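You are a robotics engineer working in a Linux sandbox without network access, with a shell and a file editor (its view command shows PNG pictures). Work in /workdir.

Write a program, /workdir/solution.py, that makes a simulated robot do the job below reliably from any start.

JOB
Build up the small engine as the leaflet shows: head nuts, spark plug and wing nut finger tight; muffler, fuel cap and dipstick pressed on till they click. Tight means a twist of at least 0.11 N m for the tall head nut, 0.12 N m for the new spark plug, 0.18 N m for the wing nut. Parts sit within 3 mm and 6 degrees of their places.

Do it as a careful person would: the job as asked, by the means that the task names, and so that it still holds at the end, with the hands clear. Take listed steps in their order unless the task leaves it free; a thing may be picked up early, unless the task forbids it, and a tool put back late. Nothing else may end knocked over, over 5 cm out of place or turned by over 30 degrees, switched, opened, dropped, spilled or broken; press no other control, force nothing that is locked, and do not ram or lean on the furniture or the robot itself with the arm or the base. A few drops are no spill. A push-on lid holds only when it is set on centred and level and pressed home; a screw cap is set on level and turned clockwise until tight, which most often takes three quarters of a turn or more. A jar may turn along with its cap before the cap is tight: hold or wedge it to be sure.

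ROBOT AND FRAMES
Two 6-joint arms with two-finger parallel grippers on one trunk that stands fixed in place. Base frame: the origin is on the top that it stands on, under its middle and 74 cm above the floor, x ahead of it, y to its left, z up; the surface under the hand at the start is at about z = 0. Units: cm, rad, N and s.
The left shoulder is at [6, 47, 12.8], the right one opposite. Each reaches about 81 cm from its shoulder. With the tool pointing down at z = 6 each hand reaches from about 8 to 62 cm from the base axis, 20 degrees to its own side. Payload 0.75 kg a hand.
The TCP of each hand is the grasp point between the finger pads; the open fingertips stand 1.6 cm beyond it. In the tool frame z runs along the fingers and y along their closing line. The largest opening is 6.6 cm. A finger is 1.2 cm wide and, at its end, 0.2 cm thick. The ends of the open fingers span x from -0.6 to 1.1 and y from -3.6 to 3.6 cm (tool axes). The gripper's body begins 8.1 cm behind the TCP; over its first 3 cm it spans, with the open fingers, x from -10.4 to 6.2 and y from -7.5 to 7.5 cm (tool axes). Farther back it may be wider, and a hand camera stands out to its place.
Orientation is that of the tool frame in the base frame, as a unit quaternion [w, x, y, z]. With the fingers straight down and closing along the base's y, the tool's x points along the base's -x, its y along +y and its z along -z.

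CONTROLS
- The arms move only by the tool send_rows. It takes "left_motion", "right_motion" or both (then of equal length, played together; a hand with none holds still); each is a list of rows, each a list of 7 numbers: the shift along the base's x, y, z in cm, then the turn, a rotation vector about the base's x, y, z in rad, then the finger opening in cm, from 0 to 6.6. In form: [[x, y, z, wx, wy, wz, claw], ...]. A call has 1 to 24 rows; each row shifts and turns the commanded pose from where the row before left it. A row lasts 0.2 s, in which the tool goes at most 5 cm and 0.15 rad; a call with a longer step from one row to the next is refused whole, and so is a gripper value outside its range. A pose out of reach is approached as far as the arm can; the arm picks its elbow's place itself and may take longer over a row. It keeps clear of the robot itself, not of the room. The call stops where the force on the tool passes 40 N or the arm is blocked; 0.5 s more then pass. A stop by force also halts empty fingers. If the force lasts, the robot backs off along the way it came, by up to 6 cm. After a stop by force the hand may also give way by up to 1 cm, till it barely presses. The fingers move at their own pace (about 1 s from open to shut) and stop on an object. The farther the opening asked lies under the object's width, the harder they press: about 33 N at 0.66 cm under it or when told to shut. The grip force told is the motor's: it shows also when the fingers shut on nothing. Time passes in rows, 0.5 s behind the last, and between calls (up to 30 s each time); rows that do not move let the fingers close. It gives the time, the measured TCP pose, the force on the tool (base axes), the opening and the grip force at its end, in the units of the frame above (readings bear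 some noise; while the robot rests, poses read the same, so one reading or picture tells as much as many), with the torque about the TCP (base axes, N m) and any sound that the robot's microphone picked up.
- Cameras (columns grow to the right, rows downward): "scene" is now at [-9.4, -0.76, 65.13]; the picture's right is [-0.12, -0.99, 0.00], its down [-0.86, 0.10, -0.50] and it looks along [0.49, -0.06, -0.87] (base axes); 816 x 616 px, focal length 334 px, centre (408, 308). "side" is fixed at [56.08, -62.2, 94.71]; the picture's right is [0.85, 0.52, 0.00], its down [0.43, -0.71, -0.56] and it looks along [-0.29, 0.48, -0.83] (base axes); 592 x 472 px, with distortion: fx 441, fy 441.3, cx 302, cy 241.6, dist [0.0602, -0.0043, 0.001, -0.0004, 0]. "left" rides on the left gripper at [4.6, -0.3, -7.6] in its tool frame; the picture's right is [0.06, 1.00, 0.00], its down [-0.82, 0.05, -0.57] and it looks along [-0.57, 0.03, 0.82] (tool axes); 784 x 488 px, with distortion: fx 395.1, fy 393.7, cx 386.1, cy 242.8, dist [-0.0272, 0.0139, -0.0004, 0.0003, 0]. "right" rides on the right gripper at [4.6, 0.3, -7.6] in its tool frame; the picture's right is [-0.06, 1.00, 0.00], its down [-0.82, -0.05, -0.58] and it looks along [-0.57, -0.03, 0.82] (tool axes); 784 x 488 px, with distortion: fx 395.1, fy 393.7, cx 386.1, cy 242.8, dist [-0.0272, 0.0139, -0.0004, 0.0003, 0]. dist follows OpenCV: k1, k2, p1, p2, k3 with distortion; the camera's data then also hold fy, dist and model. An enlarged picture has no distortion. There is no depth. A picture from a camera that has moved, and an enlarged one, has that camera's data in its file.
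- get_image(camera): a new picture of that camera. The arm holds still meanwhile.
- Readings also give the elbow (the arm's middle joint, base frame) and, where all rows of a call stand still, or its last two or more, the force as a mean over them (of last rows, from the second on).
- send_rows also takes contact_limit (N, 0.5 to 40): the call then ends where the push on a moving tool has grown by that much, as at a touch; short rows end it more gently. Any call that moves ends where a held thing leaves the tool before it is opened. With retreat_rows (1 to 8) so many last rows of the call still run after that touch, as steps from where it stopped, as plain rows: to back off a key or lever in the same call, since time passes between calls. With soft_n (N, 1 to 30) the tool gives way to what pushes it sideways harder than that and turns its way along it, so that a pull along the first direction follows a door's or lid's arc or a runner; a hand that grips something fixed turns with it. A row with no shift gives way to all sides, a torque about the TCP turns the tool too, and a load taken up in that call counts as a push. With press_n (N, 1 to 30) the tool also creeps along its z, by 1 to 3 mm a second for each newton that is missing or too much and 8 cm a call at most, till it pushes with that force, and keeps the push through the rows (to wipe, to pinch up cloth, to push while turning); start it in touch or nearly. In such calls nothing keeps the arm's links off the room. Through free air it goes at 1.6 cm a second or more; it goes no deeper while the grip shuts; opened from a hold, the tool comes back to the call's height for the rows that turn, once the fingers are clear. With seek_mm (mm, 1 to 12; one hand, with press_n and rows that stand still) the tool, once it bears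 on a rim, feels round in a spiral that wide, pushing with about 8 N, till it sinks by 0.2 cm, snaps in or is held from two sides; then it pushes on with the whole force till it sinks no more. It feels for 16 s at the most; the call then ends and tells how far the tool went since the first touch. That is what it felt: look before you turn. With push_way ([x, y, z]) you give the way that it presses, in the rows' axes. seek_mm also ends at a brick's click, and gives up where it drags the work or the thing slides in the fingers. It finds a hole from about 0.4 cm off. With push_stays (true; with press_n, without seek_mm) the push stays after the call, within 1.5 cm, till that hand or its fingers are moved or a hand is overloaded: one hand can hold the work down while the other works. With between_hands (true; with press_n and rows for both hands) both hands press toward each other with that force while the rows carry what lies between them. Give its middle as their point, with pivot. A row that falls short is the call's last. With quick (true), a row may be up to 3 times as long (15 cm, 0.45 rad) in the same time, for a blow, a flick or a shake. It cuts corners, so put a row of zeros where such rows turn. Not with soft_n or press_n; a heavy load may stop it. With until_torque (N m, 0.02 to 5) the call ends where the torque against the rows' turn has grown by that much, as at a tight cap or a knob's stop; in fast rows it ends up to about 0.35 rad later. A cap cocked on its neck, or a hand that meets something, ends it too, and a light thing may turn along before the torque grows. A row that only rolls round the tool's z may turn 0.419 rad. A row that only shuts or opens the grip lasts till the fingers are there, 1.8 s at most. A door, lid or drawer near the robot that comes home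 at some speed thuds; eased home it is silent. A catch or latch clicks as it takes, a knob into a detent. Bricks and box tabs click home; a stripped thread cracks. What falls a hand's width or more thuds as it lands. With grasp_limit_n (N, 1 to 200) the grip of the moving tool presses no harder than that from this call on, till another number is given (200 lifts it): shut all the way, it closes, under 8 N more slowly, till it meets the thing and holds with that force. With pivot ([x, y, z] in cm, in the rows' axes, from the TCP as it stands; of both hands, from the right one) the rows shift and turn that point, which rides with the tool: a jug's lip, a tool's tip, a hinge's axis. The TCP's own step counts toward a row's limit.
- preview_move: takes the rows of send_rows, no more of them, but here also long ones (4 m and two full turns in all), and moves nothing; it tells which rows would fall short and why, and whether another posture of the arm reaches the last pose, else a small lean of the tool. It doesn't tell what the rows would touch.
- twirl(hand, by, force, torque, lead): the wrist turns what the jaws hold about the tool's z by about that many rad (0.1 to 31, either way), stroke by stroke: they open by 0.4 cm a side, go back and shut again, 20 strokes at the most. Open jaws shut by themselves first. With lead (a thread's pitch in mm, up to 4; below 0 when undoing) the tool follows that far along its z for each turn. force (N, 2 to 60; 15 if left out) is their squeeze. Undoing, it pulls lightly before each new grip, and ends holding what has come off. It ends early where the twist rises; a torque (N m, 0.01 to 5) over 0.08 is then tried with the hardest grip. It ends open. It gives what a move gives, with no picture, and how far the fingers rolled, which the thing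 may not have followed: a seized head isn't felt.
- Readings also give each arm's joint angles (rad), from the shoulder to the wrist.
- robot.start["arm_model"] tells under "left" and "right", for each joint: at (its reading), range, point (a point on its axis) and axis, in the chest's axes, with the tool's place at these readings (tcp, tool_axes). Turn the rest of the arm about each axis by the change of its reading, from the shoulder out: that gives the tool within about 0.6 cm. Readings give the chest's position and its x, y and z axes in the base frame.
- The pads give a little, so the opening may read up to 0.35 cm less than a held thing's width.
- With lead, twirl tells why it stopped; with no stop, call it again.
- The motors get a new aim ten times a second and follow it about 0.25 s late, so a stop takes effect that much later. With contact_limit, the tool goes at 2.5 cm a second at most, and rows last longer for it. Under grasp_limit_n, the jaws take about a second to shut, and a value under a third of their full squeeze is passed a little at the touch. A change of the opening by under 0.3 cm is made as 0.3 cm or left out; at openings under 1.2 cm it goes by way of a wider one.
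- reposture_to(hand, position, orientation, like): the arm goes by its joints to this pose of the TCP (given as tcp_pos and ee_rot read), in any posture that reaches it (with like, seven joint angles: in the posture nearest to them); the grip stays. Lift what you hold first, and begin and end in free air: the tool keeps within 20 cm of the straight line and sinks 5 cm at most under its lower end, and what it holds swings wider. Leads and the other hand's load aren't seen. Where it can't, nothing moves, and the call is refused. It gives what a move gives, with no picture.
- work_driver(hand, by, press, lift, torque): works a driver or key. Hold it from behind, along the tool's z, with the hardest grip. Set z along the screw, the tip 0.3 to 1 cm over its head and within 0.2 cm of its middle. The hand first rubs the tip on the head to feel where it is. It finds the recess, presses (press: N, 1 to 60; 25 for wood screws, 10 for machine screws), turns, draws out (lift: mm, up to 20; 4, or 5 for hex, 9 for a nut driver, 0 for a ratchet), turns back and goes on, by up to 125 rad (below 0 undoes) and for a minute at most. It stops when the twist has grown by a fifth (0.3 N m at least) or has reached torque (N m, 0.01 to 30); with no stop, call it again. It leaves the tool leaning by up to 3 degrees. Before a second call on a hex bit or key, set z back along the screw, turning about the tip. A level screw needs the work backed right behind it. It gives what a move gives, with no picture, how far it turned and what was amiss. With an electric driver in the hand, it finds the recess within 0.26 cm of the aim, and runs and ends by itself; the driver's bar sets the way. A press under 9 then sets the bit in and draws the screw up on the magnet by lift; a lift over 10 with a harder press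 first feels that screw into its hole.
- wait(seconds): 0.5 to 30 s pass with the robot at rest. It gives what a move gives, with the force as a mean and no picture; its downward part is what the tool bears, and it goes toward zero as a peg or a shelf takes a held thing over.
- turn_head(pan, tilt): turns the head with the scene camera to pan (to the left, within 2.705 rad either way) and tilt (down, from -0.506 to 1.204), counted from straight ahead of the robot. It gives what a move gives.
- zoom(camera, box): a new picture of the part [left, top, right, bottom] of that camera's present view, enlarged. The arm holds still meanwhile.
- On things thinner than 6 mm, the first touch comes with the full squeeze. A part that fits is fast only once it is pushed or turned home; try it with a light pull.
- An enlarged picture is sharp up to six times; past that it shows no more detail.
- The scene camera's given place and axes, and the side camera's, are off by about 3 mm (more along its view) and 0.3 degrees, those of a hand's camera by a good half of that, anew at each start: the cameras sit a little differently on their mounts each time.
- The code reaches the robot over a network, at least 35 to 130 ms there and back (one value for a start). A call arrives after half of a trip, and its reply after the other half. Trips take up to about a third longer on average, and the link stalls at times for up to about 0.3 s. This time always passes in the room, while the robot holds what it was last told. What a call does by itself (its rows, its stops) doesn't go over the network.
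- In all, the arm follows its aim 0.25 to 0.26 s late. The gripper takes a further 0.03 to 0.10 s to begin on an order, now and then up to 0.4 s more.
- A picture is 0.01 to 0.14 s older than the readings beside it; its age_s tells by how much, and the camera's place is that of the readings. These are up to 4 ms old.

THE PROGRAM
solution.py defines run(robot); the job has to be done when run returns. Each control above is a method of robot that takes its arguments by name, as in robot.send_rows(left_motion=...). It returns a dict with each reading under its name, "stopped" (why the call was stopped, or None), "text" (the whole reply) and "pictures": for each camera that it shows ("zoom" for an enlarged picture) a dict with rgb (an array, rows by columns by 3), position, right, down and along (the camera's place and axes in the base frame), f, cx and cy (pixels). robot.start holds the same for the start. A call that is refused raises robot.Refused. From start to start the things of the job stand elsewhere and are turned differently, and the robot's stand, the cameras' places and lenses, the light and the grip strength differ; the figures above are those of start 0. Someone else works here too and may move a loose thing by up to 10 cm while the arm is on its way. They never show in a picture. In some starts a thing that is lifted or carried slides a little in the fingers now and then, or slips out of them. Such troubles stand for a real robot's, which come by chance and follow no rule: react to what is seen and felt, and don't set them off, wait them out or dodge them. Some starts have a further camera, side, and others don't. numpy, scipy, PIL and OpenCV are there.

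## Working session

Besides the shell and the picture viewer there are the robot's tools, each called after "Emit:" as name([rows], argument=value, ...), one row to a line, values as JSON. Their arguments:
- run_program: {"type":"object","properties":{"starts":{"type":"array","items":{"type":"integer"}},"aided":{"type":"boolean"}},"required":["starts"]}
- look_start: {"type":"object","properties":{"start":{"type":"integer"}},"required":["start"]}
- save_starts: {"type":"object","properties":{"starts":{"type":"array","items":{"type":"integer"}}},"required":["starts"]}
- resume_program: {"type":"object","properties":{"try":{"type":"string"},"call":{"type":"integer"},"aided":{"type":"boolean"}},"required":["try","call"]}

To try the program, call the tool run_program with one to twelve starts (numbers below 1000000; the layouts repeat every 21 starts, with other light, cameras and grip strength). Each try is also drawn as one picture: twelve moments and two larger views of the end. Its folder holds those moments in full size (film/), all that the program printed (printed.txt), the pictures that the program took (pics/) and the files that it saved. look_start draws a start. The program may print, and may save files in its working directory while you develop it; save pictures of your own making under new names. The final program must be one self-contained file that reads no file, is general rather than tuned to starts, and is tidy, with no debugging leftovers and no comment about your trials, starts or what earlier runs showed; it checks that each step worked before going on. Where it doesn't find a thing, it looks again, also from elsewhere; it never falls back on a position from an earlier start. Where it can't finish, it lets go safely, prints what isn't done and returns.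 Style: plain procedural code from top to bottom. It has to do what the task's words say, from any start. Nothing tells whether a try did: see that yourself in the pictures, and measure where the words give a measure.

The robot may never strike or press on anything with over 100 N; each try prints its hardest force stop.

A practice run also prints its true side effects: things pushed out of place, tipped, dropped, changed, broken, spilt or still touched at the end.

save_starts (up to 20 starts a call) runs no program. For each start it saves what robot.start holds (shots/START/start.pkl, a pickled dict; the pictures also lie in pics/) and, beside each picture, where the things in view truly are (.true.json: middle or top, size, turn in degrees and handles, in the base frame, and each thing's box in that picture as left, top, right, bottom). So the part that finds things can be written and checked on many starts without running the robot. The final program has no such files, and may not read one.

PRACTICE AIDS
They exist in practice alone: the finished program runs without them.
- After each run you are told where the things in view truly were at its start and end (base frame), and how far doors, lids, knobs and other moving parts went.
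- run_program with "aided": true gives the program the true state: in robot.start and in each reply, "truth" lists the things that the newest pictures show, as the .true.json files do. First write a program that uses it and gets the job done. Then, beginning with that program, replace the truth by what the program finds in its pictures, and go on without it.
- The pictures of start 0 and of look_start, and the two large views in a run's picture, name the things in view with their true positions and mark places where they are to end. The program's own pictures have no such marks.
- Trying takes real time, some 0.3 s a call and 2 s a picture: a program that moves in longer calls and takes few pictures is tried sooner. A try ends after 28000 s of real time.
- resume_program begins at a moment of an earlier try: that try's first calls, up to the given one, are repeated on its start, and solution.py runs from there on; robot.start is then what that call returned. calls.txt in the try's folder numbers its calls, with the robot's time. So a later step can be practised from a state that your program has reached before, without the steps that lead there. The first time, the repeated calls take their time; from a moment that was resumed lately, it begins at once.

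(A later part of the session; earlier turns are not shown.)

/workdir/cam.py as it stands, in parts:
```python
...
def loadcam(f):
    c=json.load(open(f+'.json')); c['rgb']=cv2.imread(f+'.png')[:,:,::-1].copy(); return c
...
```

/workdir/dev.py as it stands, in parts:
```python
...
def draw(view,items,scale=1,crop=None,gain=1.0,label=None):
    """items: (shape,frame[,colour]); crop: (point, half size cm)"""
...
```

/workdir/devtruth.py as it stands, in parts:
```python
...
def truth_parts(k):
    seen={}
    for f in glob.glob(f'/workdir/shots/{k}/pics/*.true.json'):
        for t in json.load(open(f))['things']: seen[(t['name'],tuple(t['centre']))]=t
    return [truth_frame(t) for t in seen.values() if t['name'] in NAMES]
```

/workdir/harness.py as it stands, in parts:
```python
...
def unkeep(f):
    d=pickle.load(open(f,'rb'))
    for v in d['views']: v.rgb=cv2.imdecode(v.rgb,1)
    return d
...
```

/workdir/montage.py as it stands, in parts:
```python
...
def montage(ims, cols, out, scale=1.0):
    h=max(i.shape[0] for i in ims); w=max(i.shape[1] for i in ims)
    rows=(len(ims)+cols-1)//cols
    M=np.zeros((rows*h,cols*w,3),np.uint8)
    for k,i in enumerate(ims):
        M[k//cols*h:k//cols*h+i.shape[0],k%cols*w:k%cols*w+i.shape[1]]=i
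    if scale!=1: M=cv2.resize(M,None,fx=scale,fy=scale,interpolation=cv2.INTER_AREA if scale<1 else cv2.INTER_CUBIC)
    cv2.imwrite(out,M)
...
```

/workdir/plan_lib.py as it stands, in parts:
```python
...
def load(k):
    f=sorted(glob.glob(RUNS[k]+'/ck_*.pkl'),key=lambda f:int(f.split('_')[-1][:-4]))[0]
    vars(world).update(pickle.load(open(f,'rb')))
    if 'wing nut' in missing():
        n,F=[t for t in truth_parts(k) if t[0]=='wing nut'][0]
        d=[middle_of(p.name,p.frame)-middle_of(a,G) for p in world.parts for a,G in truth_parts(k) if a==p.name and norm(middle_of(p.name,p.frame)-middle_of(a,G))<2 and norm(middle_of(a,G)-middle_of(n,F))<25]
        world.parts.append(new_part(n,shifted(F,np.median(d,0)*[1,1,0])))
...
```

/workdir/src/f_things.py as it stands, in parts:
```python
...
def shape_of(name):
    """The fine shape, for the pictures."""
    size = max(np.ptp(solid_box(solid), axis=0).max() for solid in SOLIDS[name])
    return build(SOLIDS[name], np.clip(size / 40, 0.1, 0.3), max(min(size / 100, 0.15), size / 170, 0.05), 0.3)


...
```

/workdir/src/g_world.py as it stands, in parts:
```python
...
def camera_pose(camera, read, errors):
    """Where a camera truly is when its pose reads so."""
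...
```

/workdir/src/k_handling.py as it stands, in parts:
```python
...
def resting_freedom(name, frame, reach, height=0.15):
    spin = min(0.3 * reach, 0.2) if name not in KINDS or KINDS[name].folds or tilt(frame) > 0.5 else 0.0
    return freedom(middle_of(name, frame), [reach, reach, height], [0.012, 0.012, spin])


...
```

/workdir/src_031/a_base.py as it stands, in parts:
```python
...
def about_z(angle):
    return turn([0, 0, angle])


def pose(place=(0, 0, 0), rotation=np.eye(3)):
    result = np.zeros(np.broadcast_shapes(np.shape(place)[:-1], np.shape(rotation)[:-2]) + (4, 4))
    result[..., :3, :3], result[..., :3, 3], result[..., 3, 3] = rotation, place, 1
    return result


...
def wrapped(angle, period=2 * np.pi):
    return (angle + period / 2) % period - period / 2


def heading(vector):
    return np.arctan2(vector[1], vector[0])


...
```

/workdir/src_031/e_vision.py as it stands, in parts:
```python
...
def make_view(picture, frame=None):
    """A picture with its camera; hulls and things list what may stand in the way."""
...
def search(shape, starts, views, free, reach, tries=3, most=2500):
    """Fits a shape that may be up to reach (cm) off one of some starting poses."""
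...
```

```bash
cd /workdir && cat src/l_survey.py harness.py dev.py ed.py plan_lib.py
```

```text
# ---------------------------------------------------------------- finding the things on the table

CELL = 0.2


def steep_pixels(view):
    image = level_image(view, 0)
    return np.uint8(norm(np.dstack([cv2.Sobel(image, -1, 1, 0), cv2.Sobel(image, -1, 0, 1)]), axis=-1) > 0.6)


def table_corners(view):
    """The near right and the far left corner of the top in reach; its sides show as long straight edges."""
    x, y = np.mgrid[-1:75:0.5, -70:70:0.5]
    grid = np.dstack([x, y, 0 * x])
    seen = unhidden(hide_behind([view])[0], grid.reshape(-1, 3), 0.5).reshape(x.shape)
    steep = seen * sample(cv2.dilate(steep_pixels(view), np.ones((3, 3))), project(view, grid))
    xs, ys = (values[steep.sum(axis) > 0.7 * seen.sum(axis).clip(40)] for values, axis in ((x[:, 0], 1), (y[0], 0)))
    return np.array([[-1, ys[ys < -40].max(initial=-70) + 0.5], [xs[xs > 55].min(initial=75) - 0.5, ys[ys > 40].min(initial=70) - 0.5]])


def on_table(view, pixels):
    lens = [[view.focal[0], 0, view.centre[0]], [0, view.focal[1], view.centre[1]], [0, 0, 1]]
    rays = cv2.undistortPoints(pixels[:, None].astype(float), np.array(lens), view.dist)[:, 0]
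    rays = np.c_[rays, np.ones(len(rays))] @ view.frame[:3, :3].T
    return view.frame[:3, 3] + rays * (view.frame[2, 3] / np.maximum(-rays[:, 2:], 1e-3))


def blobs_in(view):
    """Clusters of sharp edges that no known thing accounts for, each as points on the table."""
    low, high = world.table
    points = on_table(view, np.vstack([np.argwhere(steep_pixels(view))[:, ::-1], (0, 0)]))[:, :2]
    cells = np.unique(((points[((points > low) & (points < high)).all(1)] - low) / CELL).astype(int), axis=0)
    points = np.c_[low + (cells + 0.5) * CELL, np.zeros(len(cells))]
    seen = unhidden(hide_behind([view])[0], points, 0.5)
    marks = np.zeros(((high - low) / CELL + 1).astype(int), np.uint8)
    marks[tuple(cells[seen].T)] = 1
    labels = cv2.connectedComponents(cv2.dilate(marks, np.ones((4, 4))))[1][tuple(cells.T)] * seen
    blobs = [points[labels == label] for label in np.unique(labels[seen])]
    return sorted((blob for blob in blobs if len(blob) > 7), key=lambda blob: -len(blob))


def circle_round(blob):
    centre = (blob.min(0) + blob.max(0)) / 2
    return centre, norm(blob - centre, axis=1).max()


def resting_poses(name, view, point):
    """The ways in which a thing could rest so that its middle is seen at a point of the table."""
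    shape, eye, poses = shape_of(name), view.frame[:3, 3], []
    folds, rests = (KINDS[name].folds, KINDS[name].rests) if name in KINDS else (2, [0])
    for lean in rests:
        period = 2 * np.pi if lean % 180 else 2 * np.pi / folds if folds else 0.01
        for yaw in period * spread(period * shape.size, 0.45, 1, 48):
            frame = shifted(resting_pose(name, np.zeros(2), lean, yaw), UP * STAND_TOP * (name == 'gasket'))
            frame = shifted(frame, (point + (eye - point) * middle_of(name, frame)[2] / eye[2]) * [1, 1, 0])
            poses += twins(name, frame) if folds == 2 and lean else [frame]
    return poses


def tint_match(name, frame, view):
    """How well a thing's colour against the table's is that of its kind, from 0 to 1."""
    shape, colours = shape_of(name), []
    inside = np.argwhere(shape.grid < 0) * shape.step + shape.low
    around = middle_of(name, frame) * [1, 1, 0] + np.c_[polygon(shape.size + 2.5, 60), np.zeros(60)]
    for points in (place(frame, inside[::1 + len(inside) // 300]), around):
        points = points[unhidden(view, points) | (np.arange(len(points)) == 0)]
        colours.append(np.median(sample(level_image(view, 1), project(view, points) / 2), 0))
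    (red, green, blue), (bright, ruddy) = colours[0] - colours[1], TINTS[name]
    return np.exp(-0.5 * (((red + green + blue) / 3 - bright) / 0.45) ** 2 -
                  0.5 * ((red - (green + blue) / 2 - ruddy) / (0.15 + 0.25 * ruddy)) ** 2)


def missing():
    names = [name for name, _ in things()]
    return [name for name in TINTS if names.count(name) < (len(KINDS[name].seats) if name in KINDS else 1)]


def look_in_rack(rack, view):
    """Finds the parts that stand in the rack's holes."""
    for name in sorted(set(missing()) & set(RACK_FEET)):
        hide_behind([view])
        starts = [rack @ pose((0, hole, RACK_FEET[name])) for hole in RACK_HOLES]
        result = max((search(shape_of(name), twins(name, start), [view], resting_freedom(name, start, 0.3), 0.5) for start in starts),
                     key=lambda found: found.score)
        if result.score > 0.4:
            world.parts.append(new_part(name, result.frame))


def identify(blob, view):
    """Fits the missing things to a blob and notes the one that matches, if any."""
    (point, radius), eye, best = circle_round(blob), view.frame[:3, 3], (0.38, None, None)
    for name in missing():
        shape = shape_of(name)
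        if 0.3 < shape.size / radius < 2.2 and sum(name == wrong and norm((spot - point)[:2]) < 3 for wrong, spot in world.ruled_out) < 2:
            starts, reach = resting_poses(name, view, point), max(abs(radius - shape.size), 1.0) + 0.3
            result = search(shape, starts, [view], resting_freedom(name, starts[-1], reach, 0.04), reach, 3, 500)
            if result.score > 0.42 and result.count > 0.6 * len(own_edges(shape, result.frame, eye, 500)):
                covered = hidden_by_shape(bulk_of(name), result.frame, blob, eye, 0.3).mean()
                best = max(best, (result.score * covered ** 0.5 * tint_match(name, result.frame, view), name, result.frame), key=lambda option: option[0])
    _, name, frame = best
    if name == 'rack':
        world.furniture['rack'] = frame
        look_in_rack(frame, view)
    elif name:
        world.parts.append(new_part(name, frame))
    if name == 'gasket':
        world.furniture['stand'] = shifted(frame, -UP * STAND_TOP)
    return name is not None


def find_with(camera):
    """Looks for what is missing; gives the view and the middles of the blobs that stay unexplained."""
    whole, unexplained = look(camera), []
    for rough in blobs_in(whole):
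        point, radius = circle_round(rough)
        if missing() and unhidden(hide_behind([whole])[0], rough, 0.5).sum() > 7:
            view, found = look(camera, point, max(radius + 3, 7)), True
            while found:
                found = False
                for blob in blobs_in(view):
                    centre = circle_round(blob)[0]
                    if not found and norm(blob - point, axis=1).min() < radius + 0.5 and all(norm(centre - spot) > 0.7 for spot in unexplained):
                        found = identify(blob, view)
                        unexplained += [centre] * (not found and len(blob) > 30)
    return hide_behind([whole])[0], unexplained


def well_shown(view, spots, farthest):
    pixels = project(view, spots)
    shown = (np.abs(pixels / view.size - 0.5) < 0.43).all(1) & (norm(spots - view.frame[:3, 3], axis=1) < farthest)
    shown[shown] = unhidden(view, spots[shown] + UP * 0.8, 1.2)
    return shown


def best_lookout(spots, weights):
    """The hand and the posture that show most of some spots on the table."""
    best, order = (0, None, None), np.searchsorted(np.cumsum(weights), spread(12, 1) * weights.sum())
    for hand, target, swing, lean in product(HANDS, spots[np.unique(order)], (-0.7, 0, 0.7), (0.15, 0.6)):
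        joints = backward(hand, viewing_pose(hand, target, 20, swing, lean, 0))
        if posture_cost(joints) < 1 and path_room(hand, joints[None])[0] > 2:
            view = lens_view(hand, forward(hand, joints) @ world.arms[hand].mount)
            gain = weights @ well_shown(hide_behind([hide_behind_robot(view, hand, {hand: joints})])[0], spots, 45)
            best = max(best, (gain, hand, joints), key=lambda option: option[0])
    return best[1:]


def find_leaflet():
    """The leaflet stands in the arms' way, and its pictures aren't to be taken for parts."""
    view, results = hide_behind([look('scene')])[0], []
    for y in range(-45, 46, 15):
        starts = [pose((50, y, 0), about_z(yaw * DEG)) for yaw in range(-20, 21, 5)]
        results.append(search(shape_of('leaflet'), starts, [view], freedom((55, y, 10), [6, 6, 0.1], [0.002, 0.002, 0.1]), 10, 3, 600))
    best = max(results, key=lambda result: result.score * (result.count > 100))
    if best.score > 0.42:
        world.furniture['leaflet'] = best.frame
    world.table = table_corners(view)


def survey():
    """Finds all loose things anew: with the head camera, then with the hands' where that one can't see."""
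    world.parts = [part for part in world.parts if part.seated]
    for hand in HANDS:
        park(hand)
    if 'gasket' in missing():
        world.furniture.pop('stand', None)
    if 'rack' in world.furniture:
        look_in_rack(world.furniture['rack'], look('scene', world.furniture['rack'][:3, 3] + UP * 5, 12))
    (x0, y0), (x1, y1) = world.table
    spots = np.mgrid[x0:x1:1.5, y0:y1:1.5, :1].reshape(3, -1).T
    spots = spots[room_around(spots[:, None] + UP * 0.3, 0.0, things()) > 0.7]
    view, unexplained = find_with('scene')
    weights = np.where(well_shown(view, spots, 130), 0.02, 1.0)
    for spot in unexplained:
        weights[norm(spots - spot, axis=1) < 2] = 4
    for _ in range(10):
        hand, joints = best_lookout(spots, weights) if missing() else (None, None)
        if hand is None:
            break
        park(other(hand))
        world.arms[hand].opening = 6.6
        travel(hand, joints)
        weights[well_shown(find_with(hand)[0], spots, 45)] *= 0.1
"""Development harness: logs calls, saves overlays and checkpoints. exec'd into dev's globals."""
import os, traceback
class Logged:
    def __init__(s,robot,n=0):
        s.r=robot; s.start=robot.start; s.Refused=robot.Refused; s.n=n; s.truth={}; s.log=[]; s.eat(robot.start); s.verbose=False
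    def eat(s,r):
        T=r.get('truth') or []
        if isinstance(T,dict): T=T.get('things',[])
        s.last_truth=T
        for t in T: s.truth[(t['name'],tuple(t['centre']))]=t
    def __getattr__(s,name):
        def call(**k):
            r=getattr(s.r,name)(**k); s.n+=1; s.eat(r)
            s.log.append((s.n,name,k,{a:b for a,b in r.items() if a not in('pictures','truth')}))
            odd=[f'{a}={str(b)[:110]}' for a,b in r.items() if (a=='stopped' and b) or 'reach' in a or 'sound' in a or 'hear' in a]
            if odd: say('   !',name,*odd)
            if s.verbose in k: h=[a[:-7] for a in k if 'motion' in a][0]; say('   .',{a:b for a,b in k.items() if 'motion' not in a},r[h+'_tcp_pos'],r[h+'_ft_force'],brief(r))
            return r
        return call
KNOWN=('stopped','text','pictures','truth','time_s','chest position','chest axes','head pan, tilt')
def brief(r):
    return ' '.join(f'{a}={b}' for a,b in r.items() if a not in KNOWN and not a.startswith(('left_','right_')) and 'joints allow' not in a)
def say(*a):
    with open('log.txt','a') as f: print(f"[{getattr(world,'robot',None) and world.robot.n}|{world.reading['time_s']:.0f}s]" if hasattr(world,'reading') else '',*a,file=f)
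def state(h):
    r=world.reading; return f"w={r[h+'_gripper_width']} g={r[h+'_grasp_force']} F={r[h+'_ft_force']} M={r[h+'_wrist_torque']}"
def checkpoint(tag):
    d={k:v for k,v in vars(world).items() if k!='robot'}
    for v in d['lenses'].values(): v.levels={}; v.things=[]
    pickle.dump(d,open(f'ck_{world.robot.n}.pkl','wb')); say('== checkpoint',tag)
def restore(robot,path):
    world.clicked=False; vars(world).update(pickle.load(open(path,'rb'))); world.robot=Logged(robot,int(path.split('ck_')[-1][:-4]))
def snap(tag,view,items,point,half,px=420):
    os.makedirs('ov',exist_ok=True); snap.k+=1
    cv2.imwrite(f'ov/{world.robot.n:04d}_{snap.k%100:02d}_{tag.replace(" ","_")}.jpg',draw(view,items,crop=(point,half,px),gain=1.25,label=f'{world.robot.n} {tag}'),[1,88])
snap.k=0
def keep(tag,**k):
    """Stores a view with its context for work offline."""
    os.makedirs('views',exist_ok=True)
    vs=[SimpleNamespace(**{**vars(v),'levels':{},'things':[],'rgb':cv2.imencode('.jpg',v.rgb,[1,97])[1]}) for v in k.pop('views')]
    pickle.dump(dict(k,views=vs,things=things(),tag=tag),open(f'views/{world.robot.n:04d}_{tag.replace(" ","_")}.pkl','wb'))
def unkeep(f):
    d=pickle.load(open(f,'rb'))
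    for v in d['views']: v.rgb=cv2.imdecode(v.rgb,1)
    return d
def wrap(name):
    def deco(f):
        inner=globals()[name]; globals()[name]=lambda *a,**k: f(inner,*a,**k)
    return deco
LAST=SimpleNamespace(result=None,all=[])
def instrument():
    @wrap('fit')
    def _(f,*a,**k): LAST.result=f(*a,**k); LAST.all=LAST.all[-20:]+[LAST.result]; return LAST.result
    @wrap('search')
    def _(f,*a,**k): LAST.result=f(*a,**k); return LAST.result
    @wrap('sight_engine')
    def _(f,view,reach=0.25):
        E=world.engine; F=view.frame; r=f(view,reach); R=LAST.result
        say(f'  engine {view.camera} score {R.score:.2f} n {R.count} off',place(inverse(E)@R.frame,UP*DECK)-UP*DECK,(difference(E,R.frame)[3:]/DEG).round(1),'' if r is None else f'left {place(inverse(world.engine)@r,UP*DECK)-UP*DECK}')
        if r is None or reach>.5: snap('engine',view,[(shape_of('engine'),view.frame@inverse(F)@R.frame)],place(world.engine,UP*DECK),12,520)
        return r
    @wrap('sight_part')
    def _(f,part,P,views,*a,**k):
        ok=f(part,P,views,*a,**k); R=LAST.result; m=middle_of(part.name,R.frame)
        say(f'  part {part.name} {ok} score {R.score:.2f} n {R.count} off',m-middle_of(part.name,P),(difference(P,unspun(part.name,R.frame,P) if KINDS[part.name].folds!=2 else R.frame)[3:]/DEG).round(1))
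        snap(f'see {part.name} {R.score:.2f}',views[0],[(shape_of(part.name),R.frame)],m,shape_of(part.name).size+.6); keep('see '+part.name,views=views,name=part.name,frame=R.frame,start=P); return ok
    @wrap('sight_seated')
    def _(f,part,*a,**k):
        P=part.frame; h=f(part,*a,**k); R=LAST.result; m=middle_of(part.name,R.frame)
        say(f'  seated {part.name} {h if h is None else round(h,2)} score {R.score:.2f} n {R.count} at',place(inverse(world.engine@part.seat),R.frame[:3,3]),'tilt',round(tilt(R.frame)/DEG,1))
        for v in LAST.views: snap(f'set {part.name} {R.score:.2f}',v,[(shape_of(part.name),R.frame)],m,shape_of(part.name).size+1.2)
        keep('set '+part.name,views=LAST.views,name=part.name,frame=R.frame,start=P,seat=LAST.seat); return h
    @wrap('views_round')
    def _(f,*a,**k): LAST.views,LAST.seat=f(*a,**k); return LAST.views,LAST.seat
    @wrap('fit_engine')
    def _(f,view,reach):
        r=f(view,reach); R=LAST.result
        if reach==0.7:
            say(f'  engine side {view.camera} score {R.score:.2f} n {R.count} off',place(inverse(world.engine)@R.frame,UP*DECK)-UP*DECK,(difference(world.engine,R.frame)[3:]/DEG).round(1))
            if r is None: snap('engine',view,[(shape_of('engine'),R.frame)],place(world.engine,UP*DECK),12,520)
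        return r
    @wrap('sight_held')
    def _(f,part,views,*a,**k):
        P=part.in_hand; LAST.all=[]; T=tool_now(part.hand)
        try: f(part,views,*a,**k)
        finally:
            R=min(LAST.all,key=lambda r:norm(r.frame-T@part.in_hand)); Q=inverse(T)@R.frame; m=middle_of(part.name,R.frame)
            say(f'  held {part.name} score {R.score:.2f} ({LAST.all[0].score:.2f}/{LAST.result.score:.2f}) n {R.count} off',middle_of(part.name,Q)-middle_of(part.name,P),(difference(P,unspun(part.name,Q,P))[3:]/DEG).round(1),f'w={width_now(part.hand)}')
            for v in views: snap(f'held {part.name} {R.score:.2f}',v,[(shape_of(part.name),R.frame)],m,shape_of(part.name).size+.8)
            keep('held '+part.name,views=views,name=part.name,frame=R.frame,tool=T,start=T@P)
    @wrap('roll')
    def _(f,hand,angle,opening,*a,**k):
        q=joints_now(hand)[5]; ok=f(hand,angle,opening,*a,**k)
        if opening<2 and (angle>.4 or twist_now(hand)>.19): say(f'  roll {joints_now(hand)[5]-q:.2f}/{angle:.2f} twist {twist_now(hand):.2f} w={width_now(hand)}',place(inverse(world.engine),place(tool_now(hand),UP)),round(180-tilt(tool_now(hand))/DEG,1))
        return ok
    @wrap('plan_move')
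    def _(f,part,*a,**k):
        b=f(part,*a,**k)
        if any(part is p for p in world.parts): say(f'  plan {part.name} at',part.frame[:3,3].round(1),f'{b.cost:.2f}',*((b.hand,'lean',round(np.arccos(-b.grasp.tool[2,2])/DEG),b.grasp.at,backward(b.hand,b.pick).round(1),backward(b.hand,b.put).round(1)) if b.cost<1e9 else ()))
        return b
    @wrap('settle')
    def _(f,hand,target,tolerance=0.05,point=(0,0,0)):
        n=world.robot.n; f(hand,target,tolerance,point); now=tool_now(hand)
        say(f'  settle {world.robot.n-n} calls',place(now,point)-place(target,point),round(norm(difference(target,now)[3:])/DEG,2))
    @wrap('height_over')
    def _(f,part,seat):
        r=f(part,seat); say('  over seat',place(inverse(seat),(tool_now(part.hand)@part.in_hand)[:3,3]),state(part.hand)); return r
    @wrap('set_fingers')
    def _(f,hand,*a,**k): f(hand,*a,**k); say('  fingers',a,state(hand))
    @wrap('identify')
    def _(f,blob,view):
        n=len(things()); r=f(blob,view); c,rad=circle_round(blob)
        if view.camera!='scene' and (r or len(blob)>30):
            new=things()[-1] if r else None
            say('  blob',view.camera,c[:2].round(),len(blob),new and new[0]); snap('blob',view,[(shape_of(new[0]),new[1])] if r else [],c,rad+2,240)
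        return r
    @wrap('find_with')
    def _(f,camera):
        r=f(camera); say(' found with',camera,'missing',missing())
        if camera!='scene': keep('survey',views=[r[0]])
        return r
    @wrap('survey')
    def _(f):
        f(); say('survey:',*[f'{p.name}{middle_of(p.name,p.frame)[:2].round().astype(int)}' for p in world.parts if not p.seated]); checkpoint('survey')
    @wrap('fit_on')
    def _(f,name,seat):
        say('STEP',name)
        try: f(name,seat)
        except Exception as e: say('TROUBLE',e,[f'{q.name}:{q.lineno}' for q in traceback.extract_tb(e.__traceback__) if q.name!='_'][1:]); raise
        p=[p for p in world.parts if p.seat is seat and p.seated][0]; truth_of(p); world.count=getattr(world,'count',0)+1; checkpoint('done '+name)
    @wrap('clear_hands')
    def _(f):
        try: f()
        except Exception as e: say('TROUBLE clear',e,[f'{q.name}:{q.lineno}' for q in traceback.extract_tb(e.__traceback__) if q.name!='_'][1:]); raise
    @wrap('press_home')
    def _(f,part):
        world.robot.verbose='press_n'
        try: return f(part)
        finally: world.robot.verbose=False
def steps_from(n,until=19):
    steps=[(name,seat) for name,kind in KINDS.items() for seat in kind.seats]
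    for p in world.parts:
        if p.seat is not None: p.seat=[q for m,q in steps if m==p.name and np.allclose(q[:2,3],p.seat[:2,3])][0]
    for k in range(n,until):
        world.count=k
        if not persist(fit_on,*steps[k]): print('gave up at',steps[k][0]); break
    persist(clear_hands)
def start_number(): return int(os.getcwd().split('start')[-1].split('_')[0])
def guarded(f):
    t=time.time()
    try: f()
    except Exception as e: say(traceback.format_exc()); print(repr(e))
    say('real',round(time.time()-t),'cpu',round(time.process_time())); pickle.dump(world.robot.log,open('log.pkl','wb'))

def sheet(files,out='/workdir/v/a.png',cols=5,px=300):
    montage([cv2.resize(i,(px,px*i.shape[0]//i.shape[1]),interpolation=cv2.INTER_AREA) for i in map(cv2.imread,files)],cols,out)
def check(part,hand):
    m=middle_of(part.name,part.frame)
    for cam in (hand,'scene'):
        v=look(cam) if cam==hand else look('scene',m,6); hide_behind([v],[part]); snap('set '+part.name,v,[(shape_of(part.name),part.frame)],m,shape_of(part.name).size+1.5)
        keep('set '+part.name,views=[v],name=part.name,frame=part.frame)
    truth_of(part,m)
def truth_of(part,m=None):
    m=middle_of(part.name,part.frame) if m is None else m
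    say('  truth',[(np.round(t['centre']-m,2),t['centre'][2],t['yaw'],t['tilt']) for t in world.robot.last_truth if NAMES.get(t['name'])==part.name and norm(m-t['centre'])<6])
def pull(name,k=0):
    seat=KINDS[name].seats[k]; say('STEP pull',name)
    try:
        if name in missing(): survey()
        ps=[p for p in world.parts if p.name==name and not p.seated]
        if not ps: raise Trouble('none')
        part=min(ps,key=lambda p:norm((middle_of(name,p.frame)-world.engine[:3,3])[:2])); part.seat=seat
        height_on_seat(part,bring(part)); world.tried=[]; checkpoint('pulled')
    except Exception as e: say('TROUBLE',e,[f'{q.name}:{q.lineno}' for q in traceback.extract_tb(e.__traceback__) if q.name!='_'][1:]); raise
def some(todo):
    steps=[(name,seat) for name,kind in KINDS.items() for seat in kind.seats]
    for t in todo[start_number()%21]:
        if not (persist(fit_on,*steps[t]) if isinstance(t,int) else persist(pull,*t)): print('gave up at',t); break
    persist(clear_hands)
import glob, pickle, json, time, sys
def load_src(g, upto='z'):
    for f in sorted(glob.glob('/workdir/src/*.py')):
        if f.split('/')[-1][0]<=upto: exec(compile(open(f).read(),f,'exec'),g)
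load_src(globals())
np.set_printoptions(precision=2,suppress=True,linewidth=170)
from montage import montage
from cam import loadcam, loadrun
def draw(view,items,scale=1,crop=None,gain=1.0,label=None):
    """items: (shape,frame[,colour]); crop: (point, half size cm)"""
    im=cv2.convertScaleAbs(view.rgb[:,:,::-1],alpha=gain); o=np.zeros(2)
    if crop is not None:
        c=project(view,np.array(crop[0],float)); r=crop[1]*pixels_per_cm(view,np.array(crop[0],float)); scale=crop[2]/(2*r); o=c-r
        im=cv2.warpAffine(im,np.c_[np.eye(2)*scale,-o*scale],(crop[2],crop[2]),flags=cv2.INTER_CUBIC)
    else: im=cv2.warpAffine(im,np.c_[np.eye(2)*scale,[0,0]],tuple((view.size*scale).astype(int)),flags=cv2.INTER_CUBIC)
    for it in items:
        e=visible_edges(it[0],it[1],view)
        for u in (project(view,place(it[1],e[:,:3]))-o)*scale: cv2.circle(im,(int(u[0]*16),int(u[1]*16)),14,it[2] if len(it)>2 else (0,255,0),-1,cv2.LINE_AA,4)
    if label: cv2.putText(im,label,(4,18),0,0.55,(255,255,0),2)
    return im
exec(open('/workdir/devtruth.py').read())
exec(open('/workdir/harness.py').read())
def sub(f,a,b,n=1):
    f=f if '/' in f or '.' in f else f'/workdir/src/{f}.py'
    s=open(f).read(); assert s.count(a)>=1,(f,a); assert n==0 or s.count(a)==n,(f,a,s.count(a)); open(f,'w').write(s.replace(a,b))
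def cut(f,a,b,new):
    """replaces from a up to (not including) b"""
    f=f if '/' in f or '.' in f else f'/workdir/src/{f}.py'
    s=open(f).read(); assert s.count(a)==1,(f,a,s.count(a)); i=s.index(a); j=len(s) if b is None else s.index(b,i+1); open(f,'w').write(s[:i]+new+s[j:])
from dev import *
RUNS={int(d.split('start')[1]):d for d in sorted(glob.glob('/workdir/runs/02[89]_start*')+glob.glob('/workdir/runs/03[01]_start*'))}
import dev
def cb(hand,joints):
    tool=forward(hand,joints); b=place(tool,hand_balls(3.0)[:,:3]); r=norm(b[:,:2]-SHOULDER[hand][:2],axis=1)-hand_balls(3.0)[:,3]
    return r[b[:,2]<22].min()>8.5
dev.clears_base=cb
def load(k):
    f=sorted(glob.glob(RUNS[k]+'/ck_*.pkl'),key=lambda f:int(f.split('_')[-1][:-4]))[0]
    vars(world).update(pickle.load(open(f,'rb')))
    if 'wing nut' in missing():
        n,F=[t for t in truth_parts(k) if t[0]=='wing nut'][0]
        d=[middle_of(p.name,p.frame)-middle_of(a,G) for p in world.parts for a,G in truth_parts(k) if a==p.name and norm(middle_of(p.name,p.frame)-middle_of(a,G))<2 and norm(middle_of(a,G)-middle_of(n,F))<25]
        world.parts.append(new_part(n,shifted(F,np.median(d,0)*[1,1,0])))
STEPS=[(name,seat) for name,kind in KINDS.items() for seat in kind.seats]
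def seat_it(part,seat): part.seat,part.seated,part.frame=seat,True,world.engine@seat
def why(part):
    obs=things([part])
    for hand in HANDS:
        best=(-9,); n=0
        for g in grasps_of(part.name):
            P=pick_options(part,hand,g); ok=np.isfinite(P.costs); n+=ok.sum()
            if ok.any():
                r=arm_room(hand,P.joints[ok].reshape(-1,6),open_width(g),obs).reshape(ok.sum(),-1); i=r.min(1).argmax()
                if r[i].min()>best[0]: best=(r[i].min(),g,P.joints[ok][i,r[i].argmin()],r[i].argmin())
        if n:
            r,g,q,st=best; e,w,T=arm_links(hand,q); B=hand_balls(open_width(g)); rows=[]
            for o in [None]+obs:
                rr=room_around(place(T,B[:,:3])[:,None],B[:,3:],[o] if o else [],o is None); i=rr.argmin()
                fr=room_around((w+(e-w)*np.linspace(0,.6,6)[:,None])[None],3.5,[o] if o else [],o is None)[0]
                if rr[i]<.3: rows.append((o[0] if o else 'floor/post',round(rr[i],2),B[i,:3].round(1).tolist()))
                if fr<.3: rows.append((o[0] if o else 'floor/post','forearm',round(fr,2)))
            print('     ',hand,n,'reachable; best room',round(r,2),'stage',st,'tilt',round(180-tilt(T)/DEG),'grip',g.at,g.cost,*rows)
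```

```bash
cd /workdir && cat devtruth.py offline.py t_plan.py t_survey.py; ls runs | tr '\n' ' '; ls shots | tr '\n' ' '; df -h /workdir | tail -1; du -sh runs
```

```text
NAMES={'intake valve':'intake valve','exhaust valve':'exhaust valve','dowel sleeve':'dowel sleeve','copper head gasket':'gasket','cylinder head':'head','tall head nut':'head nut','new spark plug':'spark plug','air cleaner pan':'pan','pleated element':'element','air cleaner lid':'lid','wing nut':'wing nut','tank strainer':'strainer','muffler':'muffler','fuel cap':'fuel cap','dipstick':'dipstick'}
def truth_frame(t):
    n=NAMES.get(t['name'])
    if n is None: return None,None
    sh=shape_of(n); h=sh.high[2]-sh.margin; y=t['yaw']*DEG
    if t['tilt']<45: R=about_z(y+(np.pi/2 if n in('head','gasket') else 0))
    elif n=='head nut': R=about_z(y)@about_y(t['tilt']*DEG)
    else: R=about_z(y-np.pi/2)@about_y(t['tilt']*DEG)@about_z(np.pi/2)
    return n,pose(np.array(t['centre'])-R[:,2]*h/2,R)
def truth_parts(k):
    seen={}
    for f in glob.glob(f'/workdir/shots/{k}/pics/*.true.json'):
        for t in json.load(open(f))['things']: seen[(t['name'],tuple(t['centre']))]=t
    return [truth_frame(t) for t in seen.values() if t['name'] in NAMES]
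from dev import *
class Fake:
    """Replays the head camera of a survey run."""
    def __init__(s,k,run='024'):
        d=pickle.load(open(f'/workdir/runs/{run}_start{k}/survey.pkl','rb')); s.d=d; s.n=0; s.k=k
        vars(world).update(pickle.load(open(glob.glob(f'/workdir/runs/{run}_start{k}/ck_*.pkl')[0],'rb'))); world.robot=s; world.furniture={}; world.ruled_out=[]
        t0=d['tiles'][0]; s.p={a:b for a,b in t0.items() if a not in('jpg','box')}
        ims=[cv2.imdecode(t['jpg'],1) for t in d['tiles']]; h,w=ims[0].shape[:2]; s.z=w/136
        s.mosaic=np.vstack([np.hstack(ims[r*6:r*6+6])[2*(r>0):][:612] for r in range(5)]); s.truth={i:t for i,t in enumerate(d['truth'])}
        s.whole=d['whole']
    def get_image(s,camera):
        v=s.whole; s.n+=1
        return {'pictures':{'scene':dict(s.p,rgb=v.rgb,f=v.focal[0],cx=v.centre[0]+.5,cy=v.centre[1]+.5)}}
    def zoom(s,camera,box):
        s.n+=1; l,t,r,b=box; k=min(816/(r-l),616/(b-t)); W,H=round((r-l)*k),round((b-t)*k); q=k/s.z; v=s.whole
        src=s.mosaic[int(t*s.z):int(b*s.z),int(l*s.z):int(r*s.z)]
        src=cv2.copyMakeBorder(src,0,int(b*s.z)-int(t*s.z)-src.shape[0],0,0,cv2.BORDER_REPLICATE)
        rgb=cv2.resize(src,(W,H),interpolation=cv2.INTER_AREA)
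        return {'pictures':{'zoom':dict(s.p,rgb=rgb,f=v.focal[0]*k,cx=(v.centre[0]+.5-l)*k,cy=(v.centre[1]+.5-t)*k)}}
from plan_lib import *
for k in map(int,sys.argv[1:]):
    load(k); print('start',k,'engine',world.engine[:2,3].round(1),flush=True)
    for name,seat in STEPS:
        t=time.time(); goals=goals_on_engine(name,seat); ps=[p for p in world.parts if p.name==name and not p.seated]
        plan,part=min(((plan_move(p,goals),p) for p in ps),key=lambda o:o[0].cost); part.seat=seat
        if plan.cost>4.0:
            first=plan_move(part,goals_on_table(part,goals),odd_grasps(part)); m=middle_of(name,part.frame)
            print(f'  {name} at {m[:2].round(1)} rel {(m-world.engine[:3,3])[:2].round(1)} direct {plan.cost:.1f} via {first.cost:.1f} ({time.time()-t:.0f}s)',flush=True)
        seat_it(part,seat)
from offline import *
for k in map(int,sys.argv[1:]):
    f=Fake(k); t=time.time(); find_leaflet(); view,un=find_with('scene'); t1=time.time()-t
    T=[(NAMES[q['name']],np.array(q['centre'])) for q in f.truth.values()]
    offs=[]; extra=[]
    for p in world.parts:
        m=middle_of(p.name,p.frame); d=min([(norm(m-c),i) for i,(n,c) in enumerate(T) if n==p.name],default=(9,0))
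        if d[0]<1.6: offs.append(m-T[d[1]][1])
        else: extra.append((p.name,m[:2].round()))
    (x0, y0), (x1, y1) = world.table
    spots = np.mgrid[x0:x1:1.5, y0:y1:1.5, :1].reshape(3, -1).T
    spots = spots[room_around(spots[:, None] + UP * 0.3, 0.0, things(), False) > 0.7]
    weights = np.where(well_shown(view, spots, 130), 0.02, 1.0)
    for spot in un: weights[norm(spots - spot, axis=1) < 2] = 4
    t=time.time(); h,j=best_lookout(spots,weights)
    print(k,f'{t1:.0f}s {f.n} pics',len(world.parts),'missing',missing(),'extra',*extra,'off',np.mean(offs,0),np.abs(offs-np.mean(offs,0)).max(0),'unexpl',[u[:2].round().tolist() for u in un],h,forward(h,j)[:3,3].round(),f'{time.time()-t:.0f}s')
002_start0 003_start0 004_start0 005_start0 006_start2 006_start7 007_start15 008_start0 008_start3 009_start0 009_start2 009_start3 010_start0 010_start3 010_start6 011_start6 012_start6 013_start6 014_start6 015_start6 016_start6 017_start6 018_start6 019_start6 020_start6 021_start6 022_start6 023_start6 024_start0 024_start1 024_start2 024_start3 024_start4 024_start5 024_start6 024_start7 024_start8 024_start9 025_start1 025_start4 025_start7 026_start0 027_start0 028_start1 028_start7 029_start0 029_start10 029_start2 029_start3 029_start6 029_start7 030_start11 030_start12 030_start13 030_start4 030_start5 030_start8 030_start9 031_start14 031_start15 031_start16 031_start17 031_start18 031_start19 032_start1 032_start11 032_start14 032_start18 032_start2 032_start8 032_start9 0 1 10 11 12 13 14 15 16 17 18 19 2 3 4 5 6 7 8 9 /dev/vda        252G  6.9G   75G   9% /
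5.4G	runs
```

```bash
cd /workdir && cp -r src src_032 && cat > t_or.py <<'E'
from plan_lib import *
for d in sorted(glob.glob('runs/02[589]_start*')+glob.glob('runs/03*_start*')):
    k=int(d.split('start')[1])
    fs=sorted(glob.glob(d+'/ck_*.pkl'),key=lambda f:int(f.split('_')[-1][:-4]))
    if not fs: continue
    W=pickle.load(open(fs[0],'rb')); out=[]
    for n,F in truth_parts(k):
        if n in('gasket','head'):
            ps=[p for p in W['parts'] if p.name==n]
            out.append((n,round(heading(F[:3,0])/DEG),ps and round(wrapped(heading(ps[0].frame[:3,0])-heading(F[:3,0]))/DEG)))
    print(d,sorted(out))
E
python3 t_or.py
```

```text
runs/025_start1 [('gasket', 0, 0), ('head', -9, 0)]
runs/025_start4 [('gasket', 19, -1), ('head', 4, 0)]
runs/025_start7 [('gasket', 11, 0), ('head', 130, 0)]
runs/028_start1 [('gasket', 0, 0), ('head', -9, -1)]
runs/028_start7 [('gasket', 11, 0), ('head', 130, 0)]
runs/029_start0 [('gasket', 10, 0), ('head', -21, 0)]
runs/029_start10 [('gasket', -4, 0), ('head', 12, 0)]
runs/029_start2 [('gasket', -1, 91), ('head', 167, 0)]
runs/029_start3 [('gasket', 0, 0), ('head', -121, -1)]
runs/029_start6 [('gasket', 19, 0), ('head', 15, 0)]
runs/029_start7 [('gasket', 11, 0), ('head', 130, 0)]
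runs/030_start11 [('gasket', -24, 0), ('head', -73, 0)]
runs/030_start12 [('gasket', -11, 0), ('head', 154, 0)]
runs/030_start13 [('gasket', -12, -1), ('head', -82, 0)]
runs/030_start4 [('gasket', 19, 0), ('head', 4, 0)]
runs/030_start5 [('gasket', -18, 0), ('head', 124, 0)]
runs/030_start8 [('gasket', 2, 0), ('head', 113, 0)]
runs/030_start9 [('gasket', 24, 0), ('head', -18, 0)]
runs/031_start14 [('gasket', -4, 0), ('head', -176, 1)]
runs/031_start15 [('gasket', -28, 0), ('head', 102, 0)]
runs/031_start16 [('gasket', -28, 0), ('head', -25, 0)]
runs/031_start17 [('gasket', -26, 0), ('head', -29, 0)]
runs/031_start18 [('gasket', -30, 0), ('head', 25, 0)]
runs/031_start19 [('gasket', 5, 0), ('head', -157, 0)]
runs/032_start1 [('gasket', 0, 0), ('head', -9, -1)]
runs/032_start11 [('gasket', -24, 0), ('head', -73, 0)]
runs/032_start14 [('gasket', -4, 0), ('head', -176, 1)]
runs/032_start18 [('gasket', -30, 0), ('head', 25, 1)]
runs/032_start2 [('gasket', -1, -89), ('head', 167, 0)]
runs/032_start8 [('gasket', 2, 0), ('head', 113, 0)]
runs/032_start9 [('gasket', 24, 0), ('head', -18, 0)]
```

```bash
cd /workdir && ls runs/032_start2/pics | head -60 | tr '\n' ' '; ls runs/032_start2/views | tr '\n' ' '; grep -n "gasket" runs/032_start2/log.txt | head; python3 - <<'E'
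from plan_lib import *
W=pickle.load(open(sorted(glob.glob('runs/032_start2/ck_*.pkl'),key=lambda f:int(f.split('_')[-1][:-4]))[0],'rb'))
print([(p.name,p.frame[:3,3]) for p in W['parts'] if p.name=='gasket'],W['engine'][:3,3])
E
cat cam.py | head -40
```

```text
000_left.json 000_left.png 000_right.json 000_right.png 000_scene.json 000_scene.png 000_side.json 000_side.png 007_scene.json 007_scene.png 008_zoom.json 008_zoom.png 009_scene.json 009_scene.png 011_left.json 011_left.png 014_left.json 014_left.png 017_left.json 017_left.png 019_left.json 019_left.png 023_left.json 023_left.png 025_zoom.json 025_zoom.png 029_right.json 029_right.png 032_right.json 032_right.png 035_right.json 035_right.png 037_right.json 037_right.png 041_right.json 041_right.png 043_zoom.json 043_zoom.png 046_scene.json 046_scene.png 047_zoom.json 047_zoom.png 048_zoom.json 048_zoom.png 049_zoom.json 049_zoom.png 051_zoom.json 051_zoom.png 052_zoom.json 052_zoom.png 054_zoom.json 054_zoom.png 055_zoom.json 055_zoom.png 056_zoom.json 056_zoom.png 057_zoom.json 057_zoom.png 059_zoom.json 059_zoom.png 0071_survey.pkl 0074_survey.pkl 0085_survey.pkl 0094_survey.pkl 0100_survey.pkl 0110_survey.pkl 0118_survey.pkl 0121_survey.pkl 0132_survey.pkl 0146_survey.pkl 0151_see_dowel_sleeve.pkl 0155_see_dowel_sleeve.pkl 0159_see_dowel_sleeve.pkl 0163_held_dowel_sleeve.pkl 0168_held_dowel_sleeve.pkl 0174_held_dowel_sleeve.pkl 0182_set_dowel_sleeve.pkl 0185_see_dowel_sleeve.pkl 0188_see_dowel_sleeve.pkl 0191_see_dowel_sleeve.pkl 0202_held_dowel_sleeve.pkl 0213_see_dowel_sleeve.pkl 0220_see_dowel_sleeve.pkl 0222_see_dowel_sleeve.pkl 0228_held_dowel_sleeve.pkl 0233_held_dowel_sleeve.pkl 0237_held_dowel_sleeve.pkl 0249_held_dowel_sleeve.pkl 0257_held_dowel_sleeve.pkl 0271_set_dowel_sleeve.pkl 0274_see_gasket.pkl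 0282_see_gasket.pkl 0289_see_gasket.pkl 0296_see_gasket.pkl 0300_see_gasket.pkl 0307_see_gasket.pkl 0312_held_gasket.pkl 0317_held_gasket.pkl 39:[146|161s] survey: gasket[42 24] head[53  4] muffler[46 41] element[ 30 -30] fuel cap[26 41] lid[ 32 -48] pan[13  7] strainer[23 22] exhaust valve[  5 -32] head nut[ 24 -32] intake valve[ 14 -14] head nut[ 32 -18] head nut[ 24 -15] head nut[ 43 -43] wing nut[ 40 -37] dowel sleeve[23 50] dowel sleeve[41  1]
127:[271|311s] STEP gasket
128:[271|311s]   plan gasket at [41.6 24.2  1.2] 1.69 left lean 0 [-3.52  1.15  0.1 ] [-0.5  0.4  1.7 -0.   1.1 -0.5] [-1.1  0.5  1.1  0.   1.6 -2.7]
129:[274|320s]   part gasket True score 0.51 n 146 off [ 0.26  0.13 -0.52] [ 0.3  0.2 -0.6]
131:[282|326s]   part gasket True score 0.49 n 275 off [ 0.16  0.12 -0.37] [ 1.2 -0.3 -0.7]
133:[289|331s]   part gasket True score 0.48 n 412 off [ 0.09  0.12 -0.3 ] [ 1.5 -0.7 -0.7]
135:[293|335s] TROUBLE the fingers do not get down to the gasket ['bring:203', 'take:136']
136:[294|338s] STEP gasket
137:[294|338s]   plan gasket at [41.7 24.3  0.9] 2.06 left lean 7 [3.52 1.15 0.1 ] [-0.6  0.6  1.4 -0.1  1.3 -0.6] [-0.9  0.5  1.  -0.1  1.5 -2.5]
138:[296|342s]   part gasket True score 0.41 n 116 off [ 0.   -1.64 -0.54] [-0.5 -0.1  0.6]
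[('gasket', array([41.64, 24.21,  1.19]))] [32.01  2.73 -0.01]
import numpy as np, json, cv2
from lib import *
def loadcam(f):
    c=json.load(open(f+'.json')); c['rgb']=cv2.imread(f+'.png')[:,:,::-1].copy(); return c
def campose(c):
    R=np.array([c['right'],c['down'],c['along']]).T; u,_,v=np.linalg.svd(R); return T_(u@v,c['position'])
def Kd(c): return np.array([[c['f'],0,c['cx']],[0,c.get('fy',c['f']),c['cy']],[0,0,1.]]), np.array(c.get('dist',[0,0,0,0,0]),float)
def rays(c,uv,T=None):
    K,d=Kd(c); n=cv2.undistortPoints(np.array(uv,float).reshape(-1,1,2),K,d).reshape(-1,2)
    T=campose(c) if T is None else T
    v=np.c_[n,np.ones(len(n))]@T[:3,:3].T
    return T[:3,3],v/np.linalg.norm(v,axis=1)[:,None]
def proj(c,P,T=None):
    K,d=Kd(c); T=campose(c) if T is None else T
    X=(np.array(P,float).reshape(-1,3)-T[:3,3])@T[:3,:3]; x=X[:,0]/X[:,2]; y=X[:,1]/X[:,2]; r=x*x+y*y; k=1+d[0]*r+d[1]*r*r
    return np.c_[K[0,0]*(x*k+2*d[2]*x*y+d[3]*(r+2*x*x))+K[0,2],K[1,1]*(y*k+d[2]*(r+2*y*y)+2*d[3]*x*y)+K[1,2]]
def tri(obs):
    A=np.zeros((3,3)); b=np.zeros(3); L=[]
    for o in obs:
        p,v=rays(o[0],[o[1]],o[2] if len(o)>2 else None); v=v[0]; M=np.eye(3)-np.outer(v,v); A+=M; b+=M@p; L.append((M,p))
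    X=np.linalg.solve(A,b); return X,max(np.linalg.norm(M@(X-p)) for M,p in L)
import glob
def loadrun(d):
    L=pickle.load(open(d+'/log.pkl','rb')); F=[f[:-4] for f in sorted(glob.glob(d+'/pics/*.png')) if not f.split('/')[-1].startswith('000_')]
    P=[e for e in L if e['pics']]; assert len(P)==len(F),(len(P),len(F))
    for e,f in zip(P,F): e['f']=f; e['cam']=e['k']['camera']
    return L,P
```

```bash
cd /workdir && rm -f v/a.png; python3 - <<'E'
from plan_lib import *
W=pickle.load(open(sorted(glob.glob('runs/032_start2/ck_*.pkl'),key=lambda f:int(f.split('_')[-1][:-4]))[0],'rb')); vars(world).update(W)
g=[p for p in world.parts if p.name=='gasket'][0]
ims=[]
for f in ('047_zoom','048_zoom'):
    v=make_view(loadcam('runs/032_start2/pics/'+f)); v.frame=camera_pose('scene',v.frame,world.errors)
    ims.append(draw(v,[(shape_of('gasket'),g.frame)],crop=(g.frame[:3,3],9,500)))
    for a in range(4):
        st=g.frame@pose(rotation=about_z(a*np.pi/2)); v.things=[]
        r=search(shape_of('gasket'),[st],[v],resting_freedom('gasket',st,1.3,0.04),1.3,3,500); print(f,a,round(r.score,2),r.count,r.amounts)
d=unkeep('runs/032_start2/views/0274_see_gasket.pkl'); v=d['views'][0]
ims.append(draw(v,[(shape_of('gasket'),d['frame'])],crop=(g.frame[:3,3],9,500)))
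for a in range(4):
    st=g.frame@pose(rotation=about_z(a*np.pi/2))
    r=search(shape_of('gasket'),[st],[v],resting_freedom('gasket',st,.9),1.5); print(a,round(r.score,2),r.count,r.amounts)
montage(ims,3,'v/a.png')
E
```

```text
047_zoom 0 0.34 360 [ 0.   -0.   -0.03  0.24  0.15  0.  ]
047_zoom 1 0.42 359 [ 0.27 -0.38  0.04 -0.69 -2.26 -0.06]
047_zoom 2 0.32 360 [-0.   -0.   -0.    0.21  0.06  0.  ]
047_zoom 3 0.33 360 [ 0.28 -0.39  0.15 -0.35 -1.97 -0.05]
048_zoom 0 0.0 0 [0. 0. 0. 0. 0. 0.]
048_zoom 1 0.0 0 [0. 0. 0. 0. 0. 0.]
048_zoom 2 0.0 0 [0. 0. 0. 0. 0. 0.]
048_zoom 3 0.0 0 [0. 0. 0. 0. 0. 0.]
0 0.48 161 [ 0.24  0.13 -2.74  0.46  0.49 -0.05]
1 0.83 195 [ 0.44 -0.47  0.05 -0.57 -1.78 -0.07]
2 0.45 168 [ 0.21  0.12 -2.42  0.34  0.5  -0.05]
3 0.48 190 [ 0.38 -0.49  0.38  0.72 -1.55 -0.08]
```

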